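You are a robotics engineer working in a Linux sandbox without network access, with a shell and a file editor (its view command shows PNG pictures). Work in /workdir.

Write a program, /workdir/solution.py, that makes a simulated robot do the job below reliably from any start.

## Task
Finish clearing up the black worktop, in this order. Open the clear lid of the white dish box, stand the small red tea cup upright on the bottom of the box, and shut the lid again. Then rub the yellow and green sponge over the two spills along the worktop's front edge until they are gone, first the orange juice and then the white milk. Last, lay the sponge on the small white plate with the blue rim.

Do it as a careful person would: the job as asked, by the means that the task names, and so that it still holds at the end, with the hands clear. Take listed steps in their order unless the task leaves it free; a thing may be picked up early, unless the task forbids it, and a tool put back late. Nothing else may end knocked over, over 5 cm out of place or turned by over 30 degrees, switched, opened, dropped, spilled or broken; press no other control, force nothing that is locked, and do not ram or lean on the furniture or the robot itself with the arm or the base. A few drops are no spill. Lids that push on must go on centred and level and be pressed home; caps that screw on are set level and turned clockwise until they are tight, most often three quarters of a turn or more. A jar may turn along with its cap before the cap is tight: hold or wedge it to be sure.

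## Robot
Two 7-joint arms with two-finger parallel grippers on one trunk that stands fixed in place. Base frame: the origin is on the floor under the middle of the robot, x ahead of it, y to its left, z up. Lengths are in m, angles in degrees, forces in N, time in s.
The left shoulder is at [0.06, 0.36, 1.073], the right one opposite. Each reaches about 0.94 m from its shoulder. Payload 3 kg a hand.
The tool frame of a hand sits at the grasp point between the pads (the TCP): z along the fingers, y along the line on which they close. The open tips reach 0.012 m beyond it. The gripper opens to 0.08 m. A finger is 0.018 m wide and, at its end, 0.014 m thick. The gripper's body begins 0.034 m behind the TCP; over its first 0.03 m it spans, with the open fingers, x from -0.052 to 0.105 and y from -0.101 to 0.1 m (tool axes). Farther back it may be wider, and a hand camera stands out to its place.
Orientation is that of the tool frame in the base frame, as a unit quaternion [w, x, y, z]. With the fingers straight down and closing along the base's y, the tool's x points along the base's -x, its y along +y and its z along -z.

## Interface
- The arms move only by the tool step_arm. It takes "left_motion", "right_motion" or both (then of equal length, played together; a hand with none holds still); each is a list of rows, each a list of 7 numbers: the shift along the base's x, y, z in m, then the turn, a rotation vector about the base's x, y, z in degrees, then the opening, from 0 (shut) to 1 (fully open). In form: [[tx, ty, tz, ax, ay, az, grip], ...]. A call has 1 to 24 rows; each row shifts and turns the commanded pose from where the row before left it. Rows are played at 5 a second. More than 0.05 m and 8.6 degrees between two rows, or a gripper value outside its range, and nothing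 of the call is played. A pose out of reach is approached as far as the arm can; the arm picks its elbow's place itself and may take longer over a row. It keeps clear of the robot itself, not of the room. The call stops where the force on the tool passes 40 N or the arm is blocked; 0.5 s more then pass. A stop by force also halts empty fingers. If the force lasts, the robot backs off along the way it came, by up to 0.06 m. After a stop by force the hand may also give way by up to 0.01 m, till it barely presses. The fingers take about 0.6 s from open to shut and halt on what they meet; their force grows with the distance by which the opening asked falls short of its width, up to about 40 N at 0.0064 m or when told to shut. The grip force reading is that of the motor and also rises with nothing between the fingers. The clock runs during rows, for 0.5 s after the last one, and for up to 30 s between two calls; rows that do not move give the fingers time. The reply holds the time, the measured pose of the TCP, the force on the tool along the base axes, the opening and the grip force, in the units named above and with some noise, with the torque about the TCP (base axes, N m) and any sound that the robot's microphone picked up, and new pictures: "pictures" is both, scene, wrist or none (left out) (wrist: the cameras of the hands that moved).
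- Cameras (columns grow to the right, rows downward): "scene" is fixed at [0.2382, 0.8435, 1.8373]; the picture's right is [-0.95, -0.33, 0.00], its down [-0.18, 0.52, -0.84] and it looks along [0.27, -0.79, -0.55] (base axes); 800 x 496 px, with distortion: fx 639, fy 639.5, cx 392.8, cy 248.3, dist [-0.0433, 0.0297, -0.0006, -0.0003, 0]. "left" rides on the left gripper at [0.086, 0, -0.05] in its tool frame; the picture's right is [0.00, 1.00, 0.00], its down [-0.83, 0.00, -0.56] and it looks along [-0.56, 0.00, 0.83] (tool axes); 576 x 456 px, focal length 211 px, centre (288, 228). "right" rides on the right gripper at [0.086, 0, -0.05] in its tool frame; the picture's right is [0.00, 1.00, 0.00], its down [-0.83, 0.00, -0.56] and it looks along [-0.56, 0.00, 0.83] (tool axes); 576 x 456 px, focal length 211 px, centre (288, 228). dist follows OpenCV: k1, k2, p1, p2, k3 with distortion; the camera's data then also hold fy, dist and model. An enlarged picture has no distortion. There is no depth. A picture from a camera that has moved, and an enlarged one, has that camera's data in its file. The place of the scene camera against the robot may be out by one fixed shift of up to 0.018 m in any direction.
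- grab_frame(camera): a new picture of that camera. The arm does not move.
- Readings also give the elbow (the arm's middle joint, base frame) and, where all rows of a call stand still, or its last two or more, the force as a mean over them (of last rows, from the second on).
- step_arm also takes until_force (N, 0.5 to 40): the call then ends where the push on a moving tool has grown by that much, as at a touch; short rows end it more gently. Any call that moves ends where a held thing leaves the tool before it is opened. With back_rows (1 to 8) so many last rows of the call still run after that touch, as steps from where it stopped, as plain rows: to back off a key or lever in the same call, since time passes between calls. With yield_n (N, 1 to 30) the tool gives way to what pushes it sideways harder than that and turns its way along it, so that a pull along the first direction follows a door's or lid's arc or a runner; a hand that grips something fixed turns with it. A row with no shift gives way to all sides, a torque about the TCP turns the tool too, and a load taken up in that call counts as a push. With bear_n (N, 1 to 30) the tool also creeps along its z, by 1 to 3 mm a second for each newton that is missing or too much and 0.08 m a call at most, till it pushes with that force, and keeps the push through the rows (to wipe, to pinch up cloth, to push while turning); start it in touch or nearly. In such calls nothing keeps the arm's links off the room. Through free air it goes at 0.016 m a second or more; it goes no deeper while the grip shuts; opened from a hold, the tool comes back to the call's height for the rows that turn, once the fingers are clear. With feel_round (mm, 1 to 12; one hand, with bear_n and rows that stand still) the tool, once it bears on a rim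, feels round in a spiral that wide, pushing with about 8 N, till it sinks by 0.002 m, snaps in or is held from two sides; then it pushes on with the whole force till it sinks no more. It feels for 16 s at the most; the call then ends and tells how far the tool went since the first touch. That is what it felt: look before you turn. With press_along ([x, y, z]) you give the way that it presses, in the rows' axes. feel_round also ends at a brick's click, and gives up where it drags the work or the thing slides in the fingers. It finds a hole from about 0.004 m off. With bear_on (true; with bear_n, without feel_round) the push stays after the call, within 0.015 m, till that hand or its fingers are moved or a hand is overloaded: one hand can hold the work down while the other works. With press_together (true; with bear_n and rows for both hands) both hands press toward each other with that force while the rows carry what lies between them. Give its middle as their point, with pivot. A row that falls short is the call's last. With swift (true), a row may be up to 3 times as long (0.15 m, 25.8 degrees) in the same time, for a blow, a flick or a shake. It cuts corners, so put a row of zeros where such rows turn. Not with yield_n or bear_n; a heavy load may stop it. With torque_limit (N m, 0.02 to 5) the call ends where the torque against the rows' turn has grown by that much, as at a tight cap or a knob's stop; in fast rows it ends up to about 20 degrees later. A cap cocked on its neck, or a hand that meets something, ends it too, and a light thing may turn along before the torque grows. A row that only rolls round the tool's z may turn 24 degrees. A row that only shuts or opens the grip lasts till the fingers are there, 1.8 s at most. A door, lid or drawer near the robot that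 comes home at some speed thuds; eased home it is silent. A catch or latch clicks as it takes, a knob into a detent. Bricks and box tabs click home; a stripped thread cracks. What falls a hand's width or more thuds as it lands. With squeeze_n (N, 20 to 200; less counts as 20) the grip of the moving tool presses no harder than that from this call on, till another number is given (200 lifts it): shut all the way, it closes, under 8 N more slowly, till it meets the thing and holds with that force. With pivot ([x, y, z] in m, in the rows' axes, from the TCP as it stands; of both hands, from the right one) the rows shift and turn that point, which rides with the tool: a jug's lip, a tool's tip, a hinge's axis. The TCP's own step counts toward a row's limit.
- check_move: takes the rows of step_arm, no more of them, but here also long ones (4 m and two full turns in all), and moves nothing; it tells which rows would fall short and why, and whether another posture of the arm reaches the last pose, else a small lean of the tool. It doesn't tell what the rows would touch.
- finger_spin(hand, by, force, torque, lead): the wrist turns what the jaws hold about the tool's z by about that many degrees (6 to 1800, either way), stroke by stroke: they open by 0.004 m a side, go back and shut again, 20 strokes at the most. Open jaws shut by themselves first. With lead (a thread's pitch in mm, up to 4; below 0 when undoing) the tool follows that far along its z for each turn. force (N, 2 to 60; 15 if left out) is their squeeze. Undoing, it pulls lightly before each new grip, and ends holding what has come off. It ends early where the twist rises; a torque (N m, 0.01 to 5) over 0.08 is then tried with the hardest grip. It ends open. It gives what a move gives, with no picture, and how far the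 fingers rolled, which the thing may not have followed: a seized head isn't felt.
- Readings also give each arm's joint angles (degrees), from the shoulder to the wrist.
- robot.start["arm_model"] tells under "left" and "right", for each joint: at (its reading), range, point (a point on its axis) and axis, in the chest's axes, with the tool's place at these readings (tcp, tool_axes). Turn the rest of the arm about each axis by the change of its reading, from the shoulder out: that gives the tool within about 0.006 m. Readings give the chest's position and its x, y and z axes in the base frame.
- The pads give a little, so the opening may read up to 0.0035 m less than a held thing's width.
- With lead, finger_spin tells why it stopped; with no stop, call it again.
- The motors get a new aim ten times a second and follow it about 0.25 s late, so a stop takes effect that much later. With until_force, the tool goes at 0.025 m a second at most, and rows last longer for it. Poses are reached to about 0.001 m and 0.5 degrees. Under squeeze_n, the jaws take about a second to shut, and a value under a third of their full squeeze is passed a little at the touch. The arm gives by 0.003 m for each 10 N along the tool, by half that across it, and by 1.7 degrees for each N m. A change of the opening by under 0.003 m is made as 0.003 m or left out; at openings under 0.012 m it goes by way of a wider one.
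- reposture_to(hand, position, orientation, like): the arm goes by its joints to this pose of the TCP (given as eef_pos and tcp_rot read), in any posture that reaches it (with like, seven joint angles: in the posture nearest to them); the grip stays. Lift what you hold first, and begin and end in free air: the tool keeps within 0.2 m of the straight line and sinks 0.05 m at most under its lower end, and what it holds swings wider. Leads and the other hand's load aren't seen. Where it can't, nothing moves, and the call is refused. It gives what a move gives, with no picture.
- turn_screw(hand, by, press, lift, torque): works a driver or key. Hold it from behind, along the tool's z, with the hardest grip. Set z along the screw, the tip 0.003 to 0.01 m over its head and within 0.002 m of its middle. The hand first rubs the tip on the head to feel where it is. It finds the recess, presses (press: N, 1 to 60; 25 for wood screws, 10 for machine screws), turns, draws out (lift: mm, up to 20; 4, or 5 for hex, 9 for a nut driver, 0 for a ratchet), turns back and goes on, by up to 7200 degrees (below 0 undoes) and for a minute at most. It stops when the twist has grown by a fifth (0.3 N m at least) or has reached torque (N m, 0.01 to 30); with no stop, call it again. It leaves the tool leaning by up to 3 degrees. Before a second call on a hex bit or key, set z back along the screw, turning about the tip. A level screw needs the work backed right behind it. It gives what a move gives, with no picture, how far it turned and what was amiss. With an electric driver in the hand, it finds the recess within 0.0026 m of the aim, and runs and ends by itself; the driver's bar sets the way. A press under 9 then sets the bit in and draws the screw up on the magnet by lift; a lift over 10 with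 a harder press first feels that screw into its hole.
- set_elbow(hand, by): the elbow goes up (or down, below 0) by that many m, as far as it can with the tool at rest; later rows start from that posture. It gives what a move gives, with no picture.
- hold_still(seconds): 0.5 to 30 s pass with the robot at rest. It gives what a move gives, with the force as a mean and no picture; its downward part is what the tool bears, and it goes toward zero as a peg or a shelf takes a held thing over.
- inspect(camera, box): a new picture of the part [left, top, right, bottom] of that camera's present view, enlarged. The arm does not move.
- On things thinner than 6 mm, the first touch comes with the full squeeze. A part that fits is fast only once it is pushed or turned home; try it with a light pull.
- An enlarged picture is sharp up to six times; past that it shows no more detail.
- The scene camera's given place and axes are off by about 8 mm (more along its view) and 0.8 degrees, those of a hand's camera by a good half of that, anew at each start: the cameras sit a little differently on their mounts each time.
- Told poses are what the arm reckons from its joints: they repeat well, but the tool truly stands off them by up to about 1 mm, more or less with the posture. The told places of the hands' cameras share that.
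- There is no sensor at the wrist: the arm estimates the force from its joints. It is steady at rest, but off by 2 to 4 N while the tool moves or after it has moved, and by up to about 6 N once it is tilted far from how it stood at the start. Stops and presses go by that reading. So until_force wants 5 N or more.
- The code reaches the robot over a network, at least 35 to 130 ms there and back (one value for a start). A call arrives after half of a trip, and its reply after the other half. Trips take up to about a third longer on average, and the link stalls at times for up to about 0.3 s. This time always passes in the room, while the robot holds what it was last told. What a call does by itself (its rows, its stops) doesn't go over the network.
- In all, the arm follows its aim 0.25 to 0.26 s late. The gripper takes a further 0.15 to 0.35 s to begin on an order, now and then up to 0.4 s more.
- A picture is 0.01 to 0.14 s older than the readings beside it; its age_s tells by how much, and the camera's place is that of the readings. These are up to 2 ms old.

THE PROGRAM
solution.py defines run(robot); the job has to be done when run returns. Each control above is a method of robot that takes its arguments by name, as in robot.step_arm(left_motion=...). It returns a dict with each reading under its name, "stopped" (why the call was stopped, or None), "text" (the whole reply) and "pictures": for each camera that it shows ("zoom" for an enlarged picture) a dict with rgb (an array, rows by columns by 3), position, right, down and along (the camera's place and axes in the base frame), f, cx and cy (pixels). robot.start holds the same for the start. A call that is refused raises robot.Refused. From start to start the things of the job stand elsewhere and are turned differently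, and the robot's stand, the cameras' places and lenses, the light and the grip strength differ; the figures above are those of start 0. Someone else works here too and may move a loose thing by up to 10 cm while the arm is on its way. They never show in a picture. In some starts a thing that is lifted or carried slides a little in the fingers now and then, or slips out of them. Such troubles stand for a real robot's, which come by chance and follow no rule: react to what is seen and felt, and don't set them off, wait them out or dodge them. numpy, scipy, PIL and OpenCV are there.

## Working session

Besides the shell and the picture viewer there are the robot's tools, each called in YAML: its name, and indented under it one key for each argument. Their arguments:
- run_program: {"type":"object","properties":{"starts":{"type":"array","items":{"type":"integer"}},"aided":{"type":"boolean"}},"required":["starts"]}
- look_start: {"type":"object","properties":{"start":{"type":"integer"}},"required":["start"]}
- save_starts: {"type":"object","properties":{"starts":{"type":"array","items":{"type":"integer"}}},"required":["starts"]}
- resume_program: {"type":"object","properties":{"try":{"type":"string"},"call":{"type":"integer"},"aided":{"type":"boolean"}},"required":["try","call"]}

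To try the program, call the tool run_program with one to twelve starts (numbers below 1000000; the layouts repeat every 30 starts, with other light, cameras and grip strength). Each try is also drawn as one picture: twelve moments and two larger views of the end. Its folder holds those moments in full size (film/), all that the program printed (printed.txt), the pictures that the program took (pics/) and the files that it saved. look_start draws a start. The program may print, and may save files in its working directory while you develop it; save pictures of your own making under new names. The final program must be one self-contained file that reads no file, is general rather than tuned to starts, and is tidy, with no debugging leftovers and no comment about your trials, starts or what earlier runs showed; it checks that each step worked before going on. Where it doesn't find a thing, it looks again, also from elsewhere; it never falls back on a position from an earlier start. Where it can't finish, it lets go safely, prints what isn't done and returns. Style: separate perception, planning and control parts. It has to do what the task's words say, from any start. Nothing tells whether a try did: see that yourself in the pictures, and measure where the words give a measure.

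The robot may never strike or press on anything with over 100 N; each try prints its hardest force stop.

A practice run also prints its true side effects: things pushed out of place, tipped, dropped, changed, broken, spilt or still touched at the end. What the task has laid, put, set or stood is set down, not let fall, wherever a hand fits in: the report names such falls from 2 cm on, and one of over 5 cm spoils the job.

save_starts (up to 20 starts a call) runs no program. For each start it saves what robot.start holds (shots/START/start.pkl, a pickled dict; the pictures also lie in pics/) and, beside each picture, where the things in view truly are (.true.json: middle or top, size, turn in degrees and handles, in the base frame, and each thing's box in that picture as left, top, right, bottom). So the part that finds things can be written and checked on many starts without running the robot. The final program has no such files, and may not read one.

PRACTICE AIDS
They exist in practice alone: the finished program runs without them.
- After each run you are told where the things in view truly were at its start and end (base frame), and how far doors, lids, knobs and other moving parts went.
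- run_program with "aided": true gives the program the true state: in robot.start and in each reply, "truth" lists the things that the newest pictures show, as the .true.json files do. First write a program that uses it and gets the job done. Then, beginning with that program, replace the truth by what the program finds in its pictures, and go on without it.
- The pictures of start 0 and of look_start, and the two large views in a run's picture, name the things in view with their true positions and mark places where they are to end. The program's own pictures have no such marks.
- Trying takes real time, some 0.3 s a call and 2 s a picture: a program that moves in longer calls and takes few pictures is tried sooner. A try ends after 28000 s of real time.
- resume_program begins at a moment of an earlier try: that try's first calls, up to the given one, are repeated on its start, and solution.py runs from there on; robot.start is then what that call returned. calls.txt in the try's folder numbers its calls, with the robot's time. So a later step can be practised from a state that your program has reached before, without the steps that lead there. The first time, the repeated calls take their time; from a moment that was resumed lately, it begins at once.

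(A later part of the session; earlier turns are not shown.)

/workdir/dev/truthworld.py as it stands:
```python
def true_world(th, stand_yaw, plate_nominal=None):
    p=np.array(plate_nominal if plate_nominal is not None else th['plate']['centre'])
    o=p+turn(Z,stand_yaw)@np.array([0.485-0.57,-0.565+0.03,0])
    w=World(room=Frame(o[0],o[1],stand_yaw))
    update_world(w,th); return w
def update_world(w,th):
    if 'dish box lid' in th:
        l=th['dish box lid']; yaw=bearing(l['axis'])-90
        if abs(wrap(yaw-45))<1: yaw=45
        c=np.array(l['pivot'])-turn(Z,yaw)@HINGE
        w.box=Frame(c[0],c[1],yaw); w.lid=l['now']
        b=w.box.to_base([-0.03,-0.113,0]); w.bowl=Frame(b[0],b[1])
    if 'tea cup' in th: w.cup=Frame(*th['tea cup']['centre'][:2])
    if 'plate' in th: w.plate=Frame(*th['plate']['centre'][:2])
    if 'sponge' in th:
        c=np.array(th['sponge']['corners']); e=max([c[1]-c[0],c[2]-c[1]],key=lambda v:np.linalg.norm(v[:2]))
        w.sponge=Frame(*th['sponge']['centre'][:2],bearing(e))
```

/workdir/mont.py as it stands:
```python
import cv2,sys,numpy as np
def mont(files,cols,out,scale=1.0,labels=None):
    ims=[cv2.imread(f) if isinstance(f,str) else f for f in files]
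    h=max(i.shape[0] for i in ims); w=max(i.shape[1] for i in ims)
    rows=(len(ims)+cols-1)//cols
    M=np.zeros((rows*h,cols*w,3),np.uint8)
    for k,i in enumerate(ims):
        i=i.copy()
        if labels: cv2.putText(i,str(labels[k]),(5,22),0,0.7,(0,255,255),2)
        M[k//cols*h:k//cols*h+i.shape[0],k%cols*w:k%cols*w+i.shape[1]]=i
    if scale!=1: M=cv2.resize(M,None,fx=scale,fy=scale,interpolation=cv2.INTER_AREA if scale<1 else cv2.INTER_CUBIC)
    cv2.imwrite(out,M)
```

run_program:
  starts: [224,225,226,227,228,229,231,232,234,235,236,237]

```text
start 224: the program ran to its end; ended at 295 s after 160 calls; force stops 0; side effects: none; picture: runs/036_start224/film.png
truly, at the start (base frame, m): dish box lid middle [0.687, -0.285, 1.081], turned to -0.0 degrees (shut 0.0, open 80.0); tea cup middle [0.449, -0.24, 0.842], turned -90.0 degrees; dish box top [0.69, -0.285, 0.825], turned -90.0 degrees; sponge middle [0.759, 0.04, 0.836]; plate middle [0.47, 0.02, 0.831], turned -90.0 degrees; cooker hood fan switch middle [0.502, 0.195, 1.559], slid to -0.0 (shut 0.0, open 0.014); cooker hood light switch middle [0.502, 0.235, 1.559], slid to -0.0 (shut 0.0, open 0.014)
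truly, at the end (base frame, m): dish box lid middle [0.689, -0.285, 1.081], turned to -0.0 degrees (shut 0.0, open 80.0); tea cup middle [0.708, -0.243, 0.847], turned -165.0 degrees; dish box top [0.691, -0.285, 0.825], turned -90.0 degrees; sponge middle [0.471, 0.021, 0.844]; plate middle [0.47, 0.02, 0.831], turned -90.0 degrees
truly, parts that move: dish box lid turns from 0 (shut) to 80 (open) degrees: -0 at the start, -0 to 76.3 on the way, -0 at the end; cooker hood fan switch slides from 0 (shut) to 14 (open) mm: -0 at the start, -0 to -0 on the way, -0 at the end; cooker hood light switch slides from 0 (shut) to 14 (open) mm: -0 at the start, -0 to -0 on the way, -0 at the end; cooker hood grease filter turns from 0 (shut) to 80 (open) degrees: 0 at the start, 0 to 0 on the way, 0 at the end; dish cupboard door turns from 0 (shut) to 88 (open) degrees: 0 at the start, 0 to 0 on the way, 0 at the end; bowl cupboard door turns from 0 (shut) to 92 (open) degrees: 0 at the start, 0 to 0 on the way, 0 at the end; gas hob right knob turns from 0 (shut) to 160 (open) degrees: 0 at the start, 0 to 0 on the way, 0 at the end
The worktop is cleared.

start 225: the program ran to its end; ended at 315 s after 165 calls; force stops 0; side effects: none; picture: runs/036_start225/film.png
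truly, at the start (base frame, m): dish box lid middle [0.737, -0.285, 1.081], turned to -0.0 degrees (shut 0.0, open 80.0); tea cup middle [0.524, -0.248, 0.842], turned -147.0 degrees; dish box top [0.74, -0.285, 0.825], turned -90.0 degrees; sponge middle [0.827, 0.013, 0.836]; plate middle [0.52, 0.02, 0.831], turned -90.0 degrees; cooker hood fan switch middle [0.552, 0.195, 1.559], slid to -0.0 (shut 0.0, open 0.014); cooker hood light switch middle [0.552, 0.235, 1.559], slid to -0.0 (shut 0.0, open 0.014)
truly, at the end (base frame, m): dish box lid middle [0.741, -0.285, 1.081], turned to -0.0 degrees (shut 0.0, open 80.0); sponge middle [0.52, 0.02, 0.844]; plate middle [0.52, 0.02, 0.831], turned -90.0 degrees
truly, parts that move: dish box lid turns from 0 (shut) to 80 (open) degrees: -0 at the start, -0 to 76.1 on the way, -0 at the end; cooker hood fan switch slides from 0 (shut) to 14 (open) mm: -0 at the start, -0 to -0 on the way, -0 at the end; cooker hood light switch slides from 0 (shut) to 14 (open) mm: -0 at the start, -0 to -0 on the way, -0 at the end; dish cupboard door turns from 0 (shut) to 88 (open) degrees: 0 at the start, 0 to 0 on the way, 0 at the end; bowl cupboard door turns from 0 (shut) to 92 (open) degrees: 0 at the start, 0 to 0 on the way, 0 at the end; gas hob right knob turns from 0 (shut) to 160 (open) degrees: 0 at the start, 0 to 0 on the way, 0 at the end; gas hob left knob turns from 0 (shut) to 160 (open) degrees: 0 at the start, 0 to 0 on the way, 0 at the end; cooker hood grease filter turns from 0 (shut) to 80 (open) degrees: 0 at the start, 0 to 0 on the way, 0 at the end
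The worktop is cleared.

start 226: the program ran to its end; ended at 270 s after 154 calls; force stops 0; side effects: none; picture: runs/036_start226/film.png
truly, at the start (base frame, m): dish box lid middle [0.687, -0.285, 1.081], turned to -0.0 degrees (shut 0.0, open 80.0); tea cup middle [0.421, -0.244, 0.842], turned 173.0 degrees; dish box top [0.69, -0.285, 0.825], turned -90.0 degrees; sponge middle [0.683, 0.014, 0.836]; plate middle [0.47, 0.02, 0.831], turned -90.0 degrees; cooker hood fan switch middle [0.502, 0.195, 1.559], slid to -0.0 (shut 0.0, open 0.014); cooker hood light switch middle [0.502, 0.235, 1.559], slid to -0.0 (shut 0.0, open 0.014)
truly, at the end (base frame, m): dish box lid middle [0.689, -0.285, 1.081], turned to -0.0 degrees (shut 0.0, open 80.0); tea cup middle [0.711, -0.248, 0.847], turned 142.0 degrees; dish box top [0.692, -0.285, 0.825], turned -90.0 degrees; sponge middle [0.469, 0.019, 0.844]; plate middle [0.47, 0.02, 0.831], turned -90.0 degrees
truly, parts that move: dish box lid turns from 0 (shut) to 80 (open) degrees: -0 at the start, -0 to 76.3 on the way, -0 at the end; cooker hood fan switch slides from 0 (shut) to 14 (open) mm: -0 at the start, -0 to -0 on the way, -0 at the end; cooker hood light switch slides from 0 (shut) to 14 (open) mm: -0 at the start, -0 to -0 on the way, -0 at the end; dish cupboard door turns from 0 (shut) to 88 (open) degrees: 0 at the start, 0 to 0 on the way, 0 at the end; bowl cupboard door turns from 0 (shut) to 92 (open) degrees: 0 at the start, 0 to 0 on the way, 0 at the end; gas hob right knob turns from 0 (shut) to 160 (open) degrees: 0 at the start, 0 to 0 on the way, 0 at the end
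The worktop is cleared.

start 227: the program ran to its end; ended at 459 s after 221 calls; force stops 0; side effects: none; picture: runs/036_start227/film.png
truly, at the start (base frame, m): dish box lid middle [0.787, -0.335, 1.081], turned to -0.0 degrees (shut 0.0, open 80.0); tea cup middle [0.549, -0.29, 0.842], turned -90.0 degrees; dish box top [0.79, -0.335, 0.825], turned -90.0 degrees; sponge middle [0.865, -0.026, 0.836]; plate middle [0.57, -0.03, 0.831], turned -90.0 degrees; cooker hood fan switch middle [0.602, 0.145, 1.559], slid to -0.0 (shut 0.0, open 0.014); cooker hood light switch middle [0.602, 0.185, 1.559], slid to -0.0 (shut 0.0, open 0.014)
truly, at the end (base frame, m): dish box lid middle [0.793, -0.334, 1.081], turned to -0.0 degrees (shut 0.0, open 80.0); tea cup middle [0.821, -0.296, 0.847], turned -165.0 degrees; dish box top [0.796, -0.334, 0.825], turned -91.0 degrees; sponge middle [0.572, -0.032, 0.844]; plate middle [0.57, -0.03, 0.831], turned -90.0 degrees
truly, parts that move: dish box lid turns from 0 (shut) to 80 (open) degrees: -0 at the start, -0 to 76 on the way, -0 at the end; cooker hood fan switch slides from 0 (shut) to 14 (open) mm: -0 at the start, -0 to -0 on the way, -0 at the end; cooker hood light switch slides from 0 (shut) to 14 (open) mm: -0 at the start, -0 to -0 on the way, -0 at the end; dish cupboard door turns from 0 (shut) to 88 (open) degrees: 0 at the start, 0 to 0 on the way, 0 at the end; bowl cupboard door turns from 0 (shut) to 92 (open) degrees: 0 at the start, 0 to 0 on the way, 0 at the end; gas hob right knob turns from 0 (shut) to 160 (open) degrees: 0 at the start, 0 to 0 on the way, 0 at the end; cooker hood grease filter turns from 0 (shut) to 80 (open) degrees: 0 at the start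, 0 to 0 on the way, 0 at the end; gas hob left knob turns from 0 (shut) to 160 (open) degrees: 0 at the start, 0 to 0 on the way, 0 at the end
Trying again, as some of the white milk is left.
The worktop is cleared.

start 228: the program ran to its end; ended at 314 s after 167 calls; force stops 0; side effects: none; picture: runs/036_start228/film.png
truly, at the start (base frame, m): dish box lid middle [0.687, -0.285, 1.081], turned to -0.0 degrees (shut 0.0, open 80.0); tea cup middle [0.427, -0.233, 0.842], turned 120.0 degrees; dish box top [0.69, -0.285, 0.825], turned -90.0 degrees; sponge middle [0.655, 0.029, 0.836]; plate middle [0.47, 0.02, 0.831], turned -90.0 degrees; cooker hood fan switch middle [0.502, 0.195, 1.559], slid to -0.0 (shut 0.0, open 0.014); cooker hood light switch middle [0.502, 0.235, 1.559], slid to -0.0 (shut 0.0, open 0.014)
truly, at the end (base frame, m): dish box lid middle [0.692, -0.285, 1.081], turned to -0.0 degrees (shut 0.0, open 80.0); tea cup middle [0.716, -0.248, 0.847], turned 78.0 degrees; dish box top [0.695, -0.285, 0.825], turned -90.0 degrees; sponge middle [0.47, 0.02, 0.844]; plate middle [0.47, 0.02, 0.831], turned -90.0 degrees
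truly, parts that move: dish box lid turns from 0 (shut) to 80 (open) degrees: -0 at the start, -0 to 76.2 on the way, -0 at the end; cooker hood fan switch slides from 0 (shut) to 14 (open) mm: -0 at the start, -0 to -0 on the way, -0 at the end; cooker hood light switch slides from 0 (shut) to 14 (open) mm: -0 at the start, -0 to -0 on the way, -0 at the end; cooker hood grease filter turns from 0 (shut) to 80 (open) degrees: 0 at the start, 0 to 0 on the way, 0 at the end; dish cupboard door turns from 0 (shut) to 88 (open) degrees: 0 at the start, 0 to 0 on the way, 0 at the end; bowl cupboard door turns from 0 (shut) to 92 (open) degrees: 0 at the start, 0 to 0 on the way, 0 at the end; gas hob right knob turns from 0 (shut) to 160 (open) degrees: 0 at the start, 0 to 0 on the way, 0 at the end
The worktop is cleared.

start 229: the program ran to its end; ended at 271 s after 150 calls; force stops 0; side effects: none; picture: runs/036_start229/film.png
truly, at the start (base frame, m): dish box lid middle [0.758, 0.355, 1.081], turned to -0.0 degrees (shut 0.0, open 80.0); tea cup middle [0.54, 0.21, 0.842], turned 166.0 degrees; dish box top [0.76, 0.357, 0.825], turned -45.0 degrees; sponge middle [0.479, 0.537, 0.836]; plate middle [0.389, 0.417, 0.831], turned -45.0 degrees; cooker hood fan switch middle [0.288, 0.564, 1.559], slid to -0.0 (shut 0.0, open 0.014); cooker hood light switch middle [0.26, 0.592, 1.559], slid to -0.0 (shut 0.0, open 0.014)
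truly, at the end (base frame, m): dish box lid middle [0.76, 0.357, 1.081], turned to -0.0 degrees (shut 0.0, open 80.0); tea cup middle [0.748, 0.403, 0.847], turned 106.0 degrees; dish box top [0.762, 0.359, 0.825], turned -45.0 degrees; sponge middle [0.389, 0.418, 0.843]; plate middle [0.389, 0.417, 0.831], turned -45.0 degrees; cooker hood fan switch middle [0.288, 0.564, 1.559], slid to -0.0 (shut 0.0, open 0.014); cooker hood light switch middle [0.26, 0.592, 1.559], slid to -0.0 (shut 0.0, open 0.014); sink tap spout middle [0.557, -0.869, 1.097], turned to 0.0 degrees (shut -5.0, open 90.0)
truly, parts that move: dish box lid turns from 0 (shut) to 80 (open) degrees: -0 at the start, -0 to 76.4 on the way, -0 at the end; cooker hood fan switch slides from 0 (shut) to 14 (open) mm: -0 at the start, -0 to -0 on the way, -0 at the end; cooker hood light switch slides from 0 (shut) to 14 (open) mm: -0 at the start, -0 to -0 on the way, -0 at the end; sink tap spout turns from -5 (shut) to 90 (open) degrees: 0 at the start, 0 to 0 on the way, 0 at the end; dish cupboard door turns from 0 (shut) to 88 (open) degrees: 0 at the start, 0 to 0 on the way, 0 at the end; bowl cupboard door turns from 0 (shut) to 92 (open) degrees: 0 at the start, 0 to 0 on the way, 0 at the end; gas hob right knob turns from 0 (shut) to 160 (open) degrees: 0 at the start, 0 to 0 on the way, 0 at the end; cooker hood grease filter turns from 0 (shut) to 80 (open) degrees: 0 at the start, 0 to 0 on the way, 0 at the end
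The worktop is cleared.

start 231: the program ran to its end; ended at 320 s after 175 calls; force stops 0; side effects: none; picture: runs/036_start231/film.png
truly, at the start (base frame, m): dish box lid middle [0.758, 0.355, 1.081], turned to -0.0 degrees (shut 0.0, open 80.0); tea cup middle [0.701, 0.035, 0.842], turned -134.0 degrees; dish box top [0.76, 0.357, 0.825], turned -45.0 degrees; sponge middle [0.528, 0.556, 0.836]; plate middle [0.389, 0.417, 0.831], turned -45.0 degrees
truly, at the end (base frame, m): dish box lid middle [0.759, 0.356, 1.081], turned to -0.0 degrees (shut 0.0, open 80.0); tea cup middle [0.744, 0.399, 0.847], turned 170.0 degrees; dish box top [0.761, 0.358, 0.825], turned -45.0 degrees; sponge middle [0.582, 0.214, 0.836]; plate middle [0.389, 0.417, 0.831], turned -45.0 degrees; sink tap spout middle [0.556, -0.869, 1.097], turned to 0.0 degrees (shut -5.0, open 90.0)
truly, parts that move: dish box lid turns from 0 (shut) to 80 (open) degrees: -0 at the start, -0 to 76.3 on the way, -0 at the end; dish cupboard door turns from 0 (shut) to 88 (open) degrees: 0 at the start, 0 to 0 on the way, 0 at the end; gas hob right knob turns from 0 (shut) to 160 (open) degrees: 0 at the start, 0 to 0 on the way, 0 at the end; bowl cupboard door turns from 0 (shut) to 92 (open) degrees: 0 at the start, 0 to 0 on the way, 0 at the end; sink tap spout turns from -5 (shut) to 90 (open) degrees: 0 at the start, 0 to 0 on the way, 0 at the end
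Trying again, as the left arm has no way to lay the sponge down.
Trying again, as the left arm has no way to lay the sponge down.
Trying again, as the left arm has no way to lay the sponge down.
Trying again, as the left arm has no way to lay the sponge down.
Trying again, as the left arm has no way to lay the sponge down.
Not done, as the left arm has no way to lay the sponge down: lay the sponge on the plate.

start 232: the program ran to its end; ended at 284 s after 145 calls; force stops 0; side effects: none; picture: runs/036_start232/film.png
truly, at the start (base frame, m): dish box lid middle [0.637, -0.285, 1.081], turned to -0.0 degrees (shut 0.0, open 80.0); tea cup middle [0.399, -0.463, 0.842], turned 33.0 degrees; dish box top [0.64, -0.285, 0.825], turned -90.0 degrees; sponge middle [0.666, 0.044, 0.836]; plate middle [0.42, 0.02, 0.831], turned -90.0 degrees; cooker hood fan switch middle [0.452, 0.195, 1.559], slid to -0.0 (shut 0.0, open 0.014); cooker hood light switch middle [0.452, 0.235, 1.559], slid to -0.0 (shut 0.0, open 0.014)
truly, at the end (base frame, m): dish box lid middle [0.642, -0.285, 1.081], turned to -0.0 degrees (shut 0.0, open 80.0); tea cup middle [0.664, -0.246, 0.847], turned -71.0 degrees; dish box top [0.645, -0.285, 0.825], turned -90.0 degrees; sponge middle [0.42, 0.02, 0.844]; plate middle [0.42, 0.02, 0.831], turned -90.0 degrees; dish cupboard door middle [0.656, -0.685, 1.106], turned to 0.0 degrees (shut 0.0, open 88.0)
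truly, parts that move: dish box lid turns from 0 (shut) to 80 (open) degrees: -0 at the start, -0 to 76.2 on the way, -0 at the end; cooker hood fan switch slides from 0 (shut) to 14 (open) mm: -0 at the start, -0 to -0 on the way, -0 at the end; cooker hood light switch slides from 0 (shut) to 14 (open) mm: -0 at the start, -0 to -0 on the way, -0 at the end; cooker hood grease filter turns from 0 (shut) to 80 (open) degrees: 0 at the start, 0 to 0 on the way, 0 at the end; dish cupboard door turns from 0 (shut) to 88 (open) degrees: 0 at the start, 0 to 0 on the way, 0 at the end; gas hob right knob turns from 0 (shut) to 160 (open) degrees: 0 at the start, 0 to 0 on the way, 0 at the end; bowl cupboard door turns from 0 (shut) to 92 (open) degrees: 0 at the start, 0 to 0 on the way, 0 at the end
The worktop is cleared.

start 234: the program ran to its end; ended at 308 s after 160 calls; force stops 0; side effects: none; picture: runs/036_start234/film.png
truly, at the start (base frame, m): dish box lid middle [0.737, -0.285, 1.081], turned to -0.0 degrees (shut 0.0, open 80.0); tea cup middle [0.468, -0.247, 0.842], turned -77.0 degrees; dish box top [0.74, -0.285, 0.825], turned -90.0 degrees; sponge middle [0.747, 0.043, 0.836]; plate middle [0.52, 0.02, 0.831], turned -90.0 degrees; cooker hood fan switch middle [0.552, 0.195, 1.559], slid to -0.0 (shut 0.0, open 0.014); cooker hood light switch middle [0.552, 0.235, 1.559], slid to -0.0 (shut 0.0, open 0.014)
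truly, at the end (base frame, m): dish box lid middle [0.742, -0.284, 1.081], turned to -0.0 degrees (shut 0.0, open 80.0); tea cup middle [0.765, -0.242, 0.847], turned -144.0 degrees; dish box top [0.745, -0.285, 0.825], turned -91.0 degrees; sponge middle [0.521, 0.019, 0.844]; plate middle [0.52, 0.02, 0.831], turned -90.0 degrees
truly, parts that move: dish box lid turns from 0 (shut) to 80 (open) degrees: -0 at the start, -0 to 76.2 on the way, -0 at the end; cooker hood fan switch slides from 0 (shut) to 14 (open) mm: -0 at the start, -0 to -0 on the way, -0 at the end; cooker hood light switch slides from 0 (shut) to 14 (open) mm: -0 at the start, -0 to -0 on the way, -0 at the end; dish cupboard door turns from 0 (shut) to 88 (open) degrees: 0 at the start, 0 to 0 on the way, 0 at the end; bowl cupboard door turns from 0 (shut) to 92 (open) degrees: 0 at the start, 0 to 0 on the way, 0 at the end; gas hob right knob turns from 0 (shut) to 160 (open) degrees: 0 at the start, 0 to 0 on the way, 0 at the end
The worktop is cleared.

start 235: the program ran to its end; ended at 343 s after 187 calls; force stops 0; side effects: none; picture: runs/036_start235/film.png
truly, at the start (base frame, m): dish box lid middle [0.866, -0.258, 1.081], turned to -0.0 degrees (shut 0.0, open 80.0); tea cup middle [0.499, -0.24, 0.842], turned -90.0 degrees; sponge middle [0.649, 0.039, 0.836]; plate middle [0.52, 0.02, 0.831], turned -90.0 degrees; cooker hood fan switch middle [0.552, 0.195, 1.559], slid to -0.0 (shut 0.0, open 0.014); cooker hood light switch middle [0.552, 0.235, 1.559], slid to -0.0 (shut 0.0, open 0.014)
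truly, at the end (base frame, m): dish box lid middle [0.854, -0.262, 1.081], turned to -0.0 degrees (shut 0.0, open 80.0); tea cup middle [0.876, -0.224, 0.847], turned -166.0 degrees; sponge middle [0.521, 0.02, 0.844]; plate middle [0.52, 0.02, 0.831], turned -90.0 degrees
truly, parts that move: dish box lid turns from 0 (shut) to 80 (open) degrees: -0 at the start, -0 to 76.2 on the way, -0 at the end; cooker hood fan switch slides from 0 (shut) to 14 (open) mm: -0 at the start, -0 to -0 on the way, -0 at the end; cooker hood light switch slides from 0 (shut) to 14 (open) mm: -0 at the start, -0 to -0 on the way, -0 at the end; dish cupboard door turns from 0 (shut) to 88 (open) degrees: 0 at the start, 0 to 0 on the way, 0 at the end; bowl cupboard door turns from 0 (shut) to 92 (open) degrees: 0 at the start, 0 to 0 on the way, 0 at the end; gas hob right knob turns from 0 (shut) to 160 (open) degrees: 0 at the start, 0 to 0 on the way, 0 at the end
The worktop is cleared.

start 236: the program ran to its end; ended at 301 s after 161 calls; force stops 0; side effects: none; picture: runs/036_start236/film.png
truly, at the start (base frame, m): dish box lid middle [0.687, -0.285, 1.081], turned to -0.0 degrees (shut 0.0, open 80.0); tea cup middle [0.449, -0.24, 0.842], turned -90.0 degrees; dish box top [0.69, -0.285, 0.825], turned -90.0 degrees; sponge middle [0.775, 0.048, 0.836]; plate middle [0.47, 0.02, 0.831], turned -90.0 degrees; cooker hood fan switch middle [0.502, 0.195, 1.559], slid to -0.0 (shut 0.0, open 0.014); cooker hood light switch middle [0.502, 0.235, 1.559], slid to -0.0 (shut 0.0, open 0.014)
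truly, at the end (base frame, m): dish box lid middle [0.688, -0.285, 1.081], turned to -0.0 degrees (shut 0.0, open 80.0); tea cup middle [0.708, -0.247, 0.847], turned -165.0 degrees; dish box top [0.691, -0.285, 0.825], turned -90.0 degrees; sponge middle [0.47, 0.02, 0.844]; plate middle [0.47, 0.02, 0.831], turned -90.0 degrees
truly, parts that move: dish box lid turns from 0 (shut) to 80 (open) degrees: -0 at the start, -0 to 76.3 on the way, -0 at the end; cooker hood fan switch slides from 0 (shut) to 14 (open) mm: -0 at the start, -0 to -0 on the way, -0 at the end; cooker hood light switch slides from 0 (shut) to 14 (open) mm: -0 at the start, -0 to -0 on the way, -0 at the end; dish cupboard door turns from 0 (shut) to 88 (open) degrees: 0 at the start, 0 to 0 on the way, 0 at the end; bowl cupboard door turns from 0 (shut) to 92 (open) degrees: 0 at the start, 0 to 0 on the way, 0 at the end; gas hob right knob turns from 0 (shut) to 160 (open) degrees: 0 at the start, 0 to 0 on the way, 0 at the end; cooker hood grease filter turns from 0 (shut) to 80 (open) degrees: 0 at the start, 0 to 0 on the way, 0 at the end
The worktop is cleared.

start 237: the program ran to its end; ended at 311 s after 165 calls; force stops 0; side effects: none; picture: runs/036_start237/film.png
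truly, at the start (base frame, m): dish box lid middle [0.737, -0.285, 1.081], turned to -0.0 degrees (shut 0.0, open 80.0); tea cup middle [0.515, -0.241, 0.842], turned 34.0 degrees; dish box top [0.74, -0.285, 0.825], turned -90.0 degrees; sponge middle [0.763, 0.042, 0.836]; plate middle [0.503, 0.038, 0.832], turned 177.0 degrees; cooker hood fan switch middle [0.552, 0.195, 1.559], slid to -0.0 (shut 0.0, open 0.014); cooker hood light switch middle [0.552, 0.235, 1.559], slid to -0.0 (shut 0.0, open 0.014)
truly, at the end (base frame, m): dish box lid middle [0.738, -0.285, 1.081], turned to -0.0 degrees (shut 0.0, open 80.0); tea cup middle [0.757, -0.246, 0.847], turned -42.0 degrees; dish box top [0.741, -0.285, 0.825], turned -90.0 degrees; sponge middle [0.503, 0.037, 0.844]; plate middle [0.503, 0.038, 0.832], turned 177.0 degrees
truly, parts that move: dish box lid turns from 0 (shut) to 80 (open) degrees: -0 at the start, -0 to 76.1 on the way, -0 at the end; cooker hood fan switch slides from 0 (shut) to 14 (open) mm: -0 at the start, -0 to -0 on the way, -0 at the end; cooker hood light switch slides from 0 (shut) to 14 (open) mm: -0 at the start, -0 to -0 on the way, -0 at the end; dish cupboard door turns from 0 (shut) to 88 (open) degrees: 0 at the start, 0 to 0 on the way, 0 at the end; bowl cupboard door turns from 0 (shut) to 92 (open) degrees: 0 at the start, 0 to 0 on the way, 0 at the end; gas hob right knob turns from 0 (shut) to 160 (open) degrees: 0 at the start, 0 to 0 on the way, 0 at the end; gas hob left knob turns from 0 (shut) to 160 (open) degrees: 0 at the start, 0 to 0 on the way, 0 at the end; cooker hood grease filter turns from 0 (shut) to 80 (open) degrees: 0 at the start, 0 to 0 on the way, 0 at the end
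The worktop is cleared.
```

View /workdir/runs/036_start231/film.png

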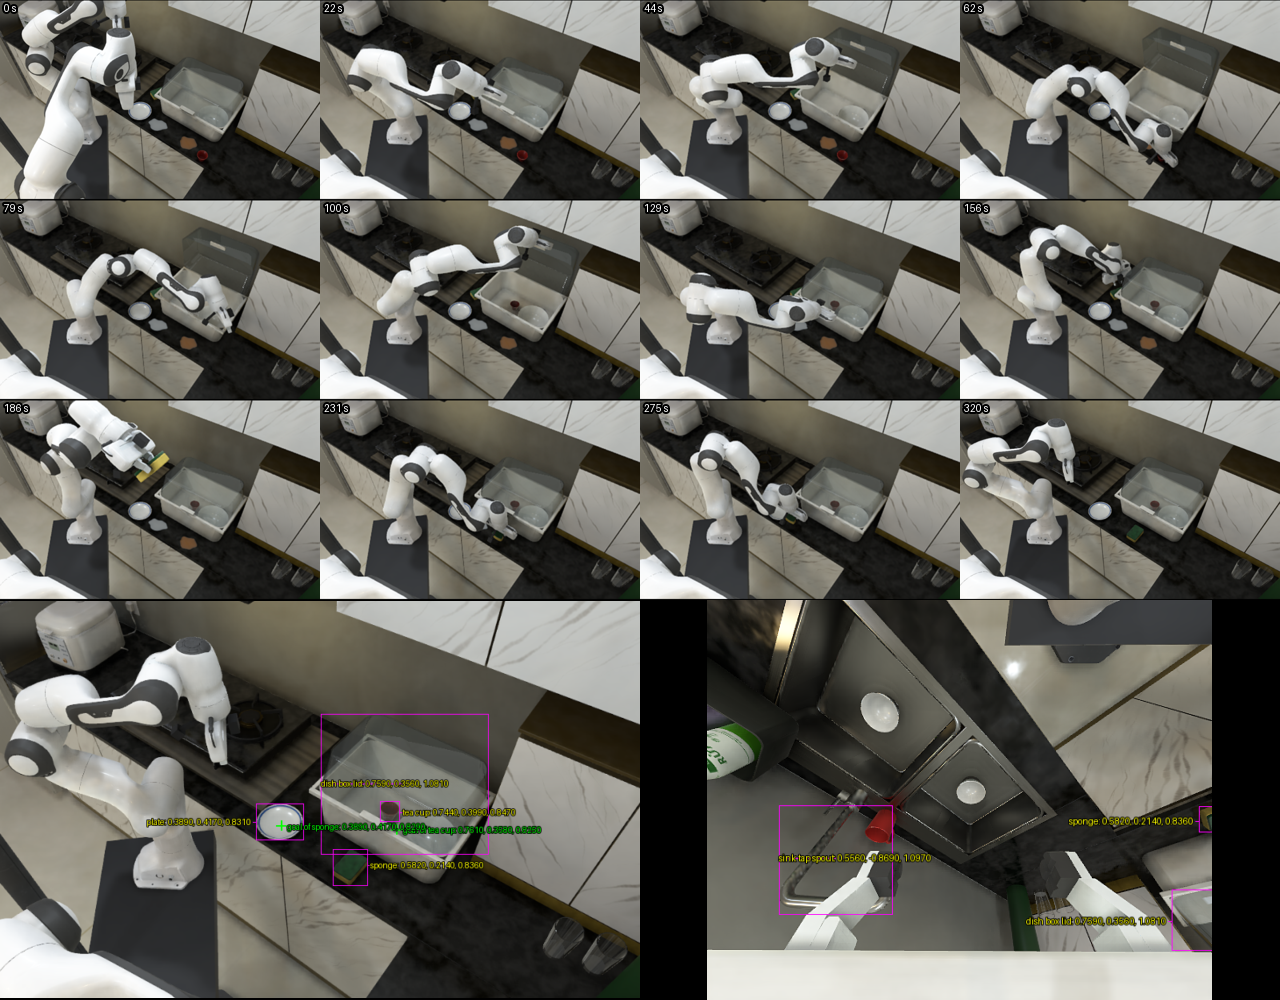

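```bash
cd /workdir && ls runs/036_start231 runs/036_start231/pics | head -80; tail -45 runs/036_start231/calls.txt | cut -c1-220; cat off.py; cat dev/spy.py
```

```text
runs/036_start231:
calls.txt
film
film.png
pics
printed.txt
solution.py

runs/036_start231/pics:
000_left.json
000_left.png
000_right.json
000_right.png
000_scene.json
000_scene.png
009_left.json
009_left.png
015_left.json
015_left.png
029_left.json
029_left.png
034_left.json
034_left.png
037_left.json
037_left.png
041_left.json
041_left.png
043_left.json
043_left.png
045_left.json
045_left.png
061_left.json
061_left.png
065_left.json
065_left.png
073_left.json
073_left.png
085_left.json
085_left.png
098_left.json
098_left.png
101_left.json
101_left.png
107_left.json
107_left.png
116_left.json
116_left.png
121_left.json
121_left.png
127_left.json
127_left.png
129_left.json
129_left.png
141_left.json
141_left.png
143_left.json
143_left.png
156_left.json
156_left.png
158_left.json
158_left.png
160_left.json
160_left.png
162_left.json
162_left.png
174_left.json
174_left.png
176_left.json
176_left.png
178_left.json
178_left.png
181_left.json
181_left.png
184_left.json
184_left.png
188_left.json
188_left.png
191_left.json
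191_left.png
194_left.json
131 238.3 s step_arm
132 238.4 s grab_frame
133 240.4 s step_arm
134 240.5 s grab_frame
135 244.0 s step_arm
136 245.0 s step_arm
137 247.5 s step_arm
138 252.9 s step_arm
139 257.7 s step_arm
140 259.0 s step_arm
141 274.6 s hold_still
142 276.2 s step_arm
143 276.2 s grab_frame
144 278.2 s step_arm
145 278.2 s grab_frame
146 281.0 s step_arm
147 281.0 s grab_frame
148 283.2 s hold_still
149 284.8 s step_arm
150 284.9 s grab_frame
151 287.2 s hold_still
152 288.8 s step_arm
153 288.9 s grab_frame
154 291.1 s hold_still
155 292.6 s step_arm
156 292.6 s grab_frame
157 294.9 s hold_still
158 296.4 s step_arm
159 296.5 s grab_frame
160 298.8 s hold_still
161 300.4 s step_arm
162 300.4 s grab_frame
163 302.7 s hold_still
164 304.8 s reposture_to
165 306.9 s reposture_to
166 307.6 s step_arm
167 308.4 s step_arm
168 309.4 s step_arm
169 312.0 s step_arm
170 312.8 s step_arm
171 314.1 s step_arm
172 315.1 s step_arm
173 316.5 s reposture_to
174 318.2 s reposture_to
175 319.8 s reposture_to
"""offline helpers: load the solution's parts and a start"""
import glob,pickle,json,time
for _f in sorted(glob.glob('/workdir/src/*.py')): exec(compile(open(_f).read(),_f,'exec'))
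exec(open('/workdir/dev/truthworld.py').read())
from mont import mont
np.set_printoptions(precision=3,suppress=True,linewidth=200)
def truth(s):
    th={}
    for c in ['scene','right','left']:
        for t in json.load(open(f'/workdir/shots/{s}/pics/000_{c}.true.json'))['things']: th.setdefault(t['name'],t)
    return th
def start(s): return pickle.load(open(f'/workdir/shots/{s}/start.pkl','rb'))
def tworld(s): return true_world(truth(s),45 if s%30 in (3,8,19,21) else 0,[0.52,0.02,0.831] if s%30==27 else None)
def chains(st): return {h:Chain(st['arm_model'][h],np.array(st['chest position'])) for h in HANDS}
def loadpic(f):
    p=json.load(open(f[:-3]+'json')); p={k:(np.array(v) if isinstance(v,list) else v) for k,v in p.items()}
    p['rgb']=cv2.imread(f)[:,:,::-1].copy(); return p
def parked(ch,h):
    c,r=ch[h].body(np.array([-10,-35,0,95,0,120,-10.])); return c[0],r
def runviews(run):
    """views of a collecting run, with tag, truth and true world"""
    d=pickle.load(open(f'/workdir/runs/{run}/views.pkl','rb')); st=d['start']
    cams={h:Camera(st['pictures'][h],0.08) for h in HANDS}; out=[]
    for e in d['log']:
        v=cams[e['hand']].view(e['pic'],e['width']); v.tag=e['tag']; v.e=e; v.world=World(room=Frame(*e['room'])); update_world(v.world,e['truth']); out.append(v)
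    return out
def startviews(n):
    st=start(n); return [Camera(st['pictures'][h],0.08).view(st['pictures'][h],0.08) for h in HANDS]
def bgr(v): return v.rgb.clip(0,255).astype(np.uint8)[:,:,::-1].copy()
def overlay(v,pts,box=None,k=3,col=(0,0,255)):
    im=bgr(v); x0,y0,x1,y1=box or (0,0,576,456)
    im=cv2.resize((255*(im[y0:y1,x0:x1]/255.)**0.7).astype(np.uint8),None,fx=k,fy=k,interpolation=cv2.INTER_CUBIC)
    for p in v.project(np.asarray(pts).reshape(-1,3)):
        if np.abs(p).max()<2000: cv2.circle(im,(int(round((p[0]-x0+.5)*k-.5)),int(round((p[1]-y0+.5)*k-.5))),1,col,-1)
    return im
def allviews(f='v/V.pkl'):
    out=[]
    for d in pickle.load(open('/workdir/'+f,'rb')):
        v=View.__new__(View); v.__dict__=d; out.append(v)
    return out
def spyviews(run):
    d=pickle.load(open(glob.glob(f'/workdir/runs/{run.rstrip("/")}{"" if run.endswith("/") else "*"}/views.pkl')[0],'rb')); st=d['start']
    cams={h:Camera(st['pictures'][h],0.08) for h in HANDS}; out=[]
    for e in d['log']:
        v=cams[e['hand']].view(e['pic'],e['width'],sponge_shape(e['pitch']) if e['holds']=='sponge' else ()); v.tag=e['tag']; v.e=e
        v.world=e['world'] and World(**{k:Frame(*x) if isinstance(x,tuple) else x for k,x in e['world'].items()}); out.append(v)
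    return out
def stripim(v,w):
    bare,wet=wet_strip(v,w); px=v.project(w.room.to_base(STRIP)); rgb=np.stack([sample(v.rgb[...,c],px) for c in (2,1,0)],-1)
    im=(255*(rgb/255).clip(0,1)**0.7).astype(np.uint8); im[~bare]//=3
    for n,c in zip(SPILLS,((0,0,255),(255,255,0))): cv2.drawContours(im,cv2.findContours(wet[n].astype(np.uint8),cv2.RETR_LIST,cv2.CHAIN_APPROX_NONE)[0],-1,c,1)
    return im
import pickle, time as _time, traceback, sys as _sys
np.set_printoptions(precision=4,suppress=True,linewidth=200,legacy='1.25')
_log=open('log.txt','w')
def _L(*a): print(*a,file=_log,flush=True)
class Spy:
    def __init__(s,robot):
        s._r=robot; s.start=robot.start; s.Refused=robot.Refused; s.th={t['name']:t for t in robot.start.get('truth',[])}; s.time=0; s.n=0
    def __getattr__(s,n):
        def call(**k):
            try: r=getattr(s._r,n)(**k); s.n+=1
            except s.Refused as e:
                print(s.time,'REFUSED',n,str(e)[:80]); _L('REFUSED',n,k.get('like'),e); raise
            if 'time' in r: s.time=r['time']
            if r.get('stopped') and 'as much as was asked' not in r['stopped']: print(s.time,'STOP',n,r['stopped'][:110])
            h='left' if 'left_motion' in k or k.get('hand')=='left' else 'right'
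            if 'time' in r and n!='grab_frame': _L(s.n,s.time,n,h,{a:b for a,b in k.items() if a in('until_force','squeeze_n')},r.get(h+'_eef_pos'),'F',r.get(h+'_force'),'w',r.get(h+'_gripper_width'),r.get(h+'_gripper_force'),'q',r.get(h+'_joint angles'),r.get('stopped') or '',{a:b for a,b in r.items() if 'sound' in a and b})
            if 'truth' in r and r.get('pictures'): s.th.update({t['name']:t for t in r['truth']})
            if r.get('pictures'): s.pic=r['pictures']
            return r
        return call
_views=[]
def _wrap_view():
    old=Arm.view
    def view(arm):
        v=old(arm); f=_sys._getframe(1); tag=f.f_code.co_name+'<'+f.f_back.f_code.co_name
        _L('   view',len(_views),tag)
        _views.append(dict(tag=tag,hand=arm.name,pic=arm.robot.pic[arm.name],width=arm.width,holds=arm.holds,pitch=arm.grip_pitch,truth=dict(arm.robot.th),world=_job and {k:(x and (x.x,x.y,x.yaw) if isinstance(x,Frame) else x) for k,x in vars(_job.world).items()}))
        return v
    Arm.view=view
_wrap_view(); _job=None
def _trace(name):
    old=globals()[name]
    def f(*a,**k):
        r=old(*a,**k); _L('      ',name,len(r) if isinstance(r,np.ndarray) else r); return r
    globals()[name]=f
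for _n in ('find_cup','find_sponge','find_plate','find_lid','fit_tab','refine_box','find_bowl','find_rest','find_spill','find_room'): _trace(_n)
_print=print
def print(*a,**k):
    if 'file' not in k and str(a[0]).startswith('Trying'): _L('RETRY',*a); a=(_job.arm.robot.time,a[0][:110])
    _print(*a,**k)
_run=run
_init=Job.__init__
def _ji(s,robot):
    global _job
    _init(s,robot); _job=s
Job.__init__=_ji
_steps=Job.steps
def _js(s):
    def w(what,f):
        def g(): _L('STEP',what); f()
        return g
    st=_steps(s)
    if 'PATCH' in globals(): st=PATCH(s,st)
    return [(what,w(what,f)) for what,f in st]
Job.steps=_js
def run(robot):
    robot=Spy(robot)
    try: _run(robot); print('cpu',round(_time.process_time()))
    finally: pickle.dump(dict(start={k:v for k,v in robot.start.items()},log=_views),open('views.pkl','wb'))
```

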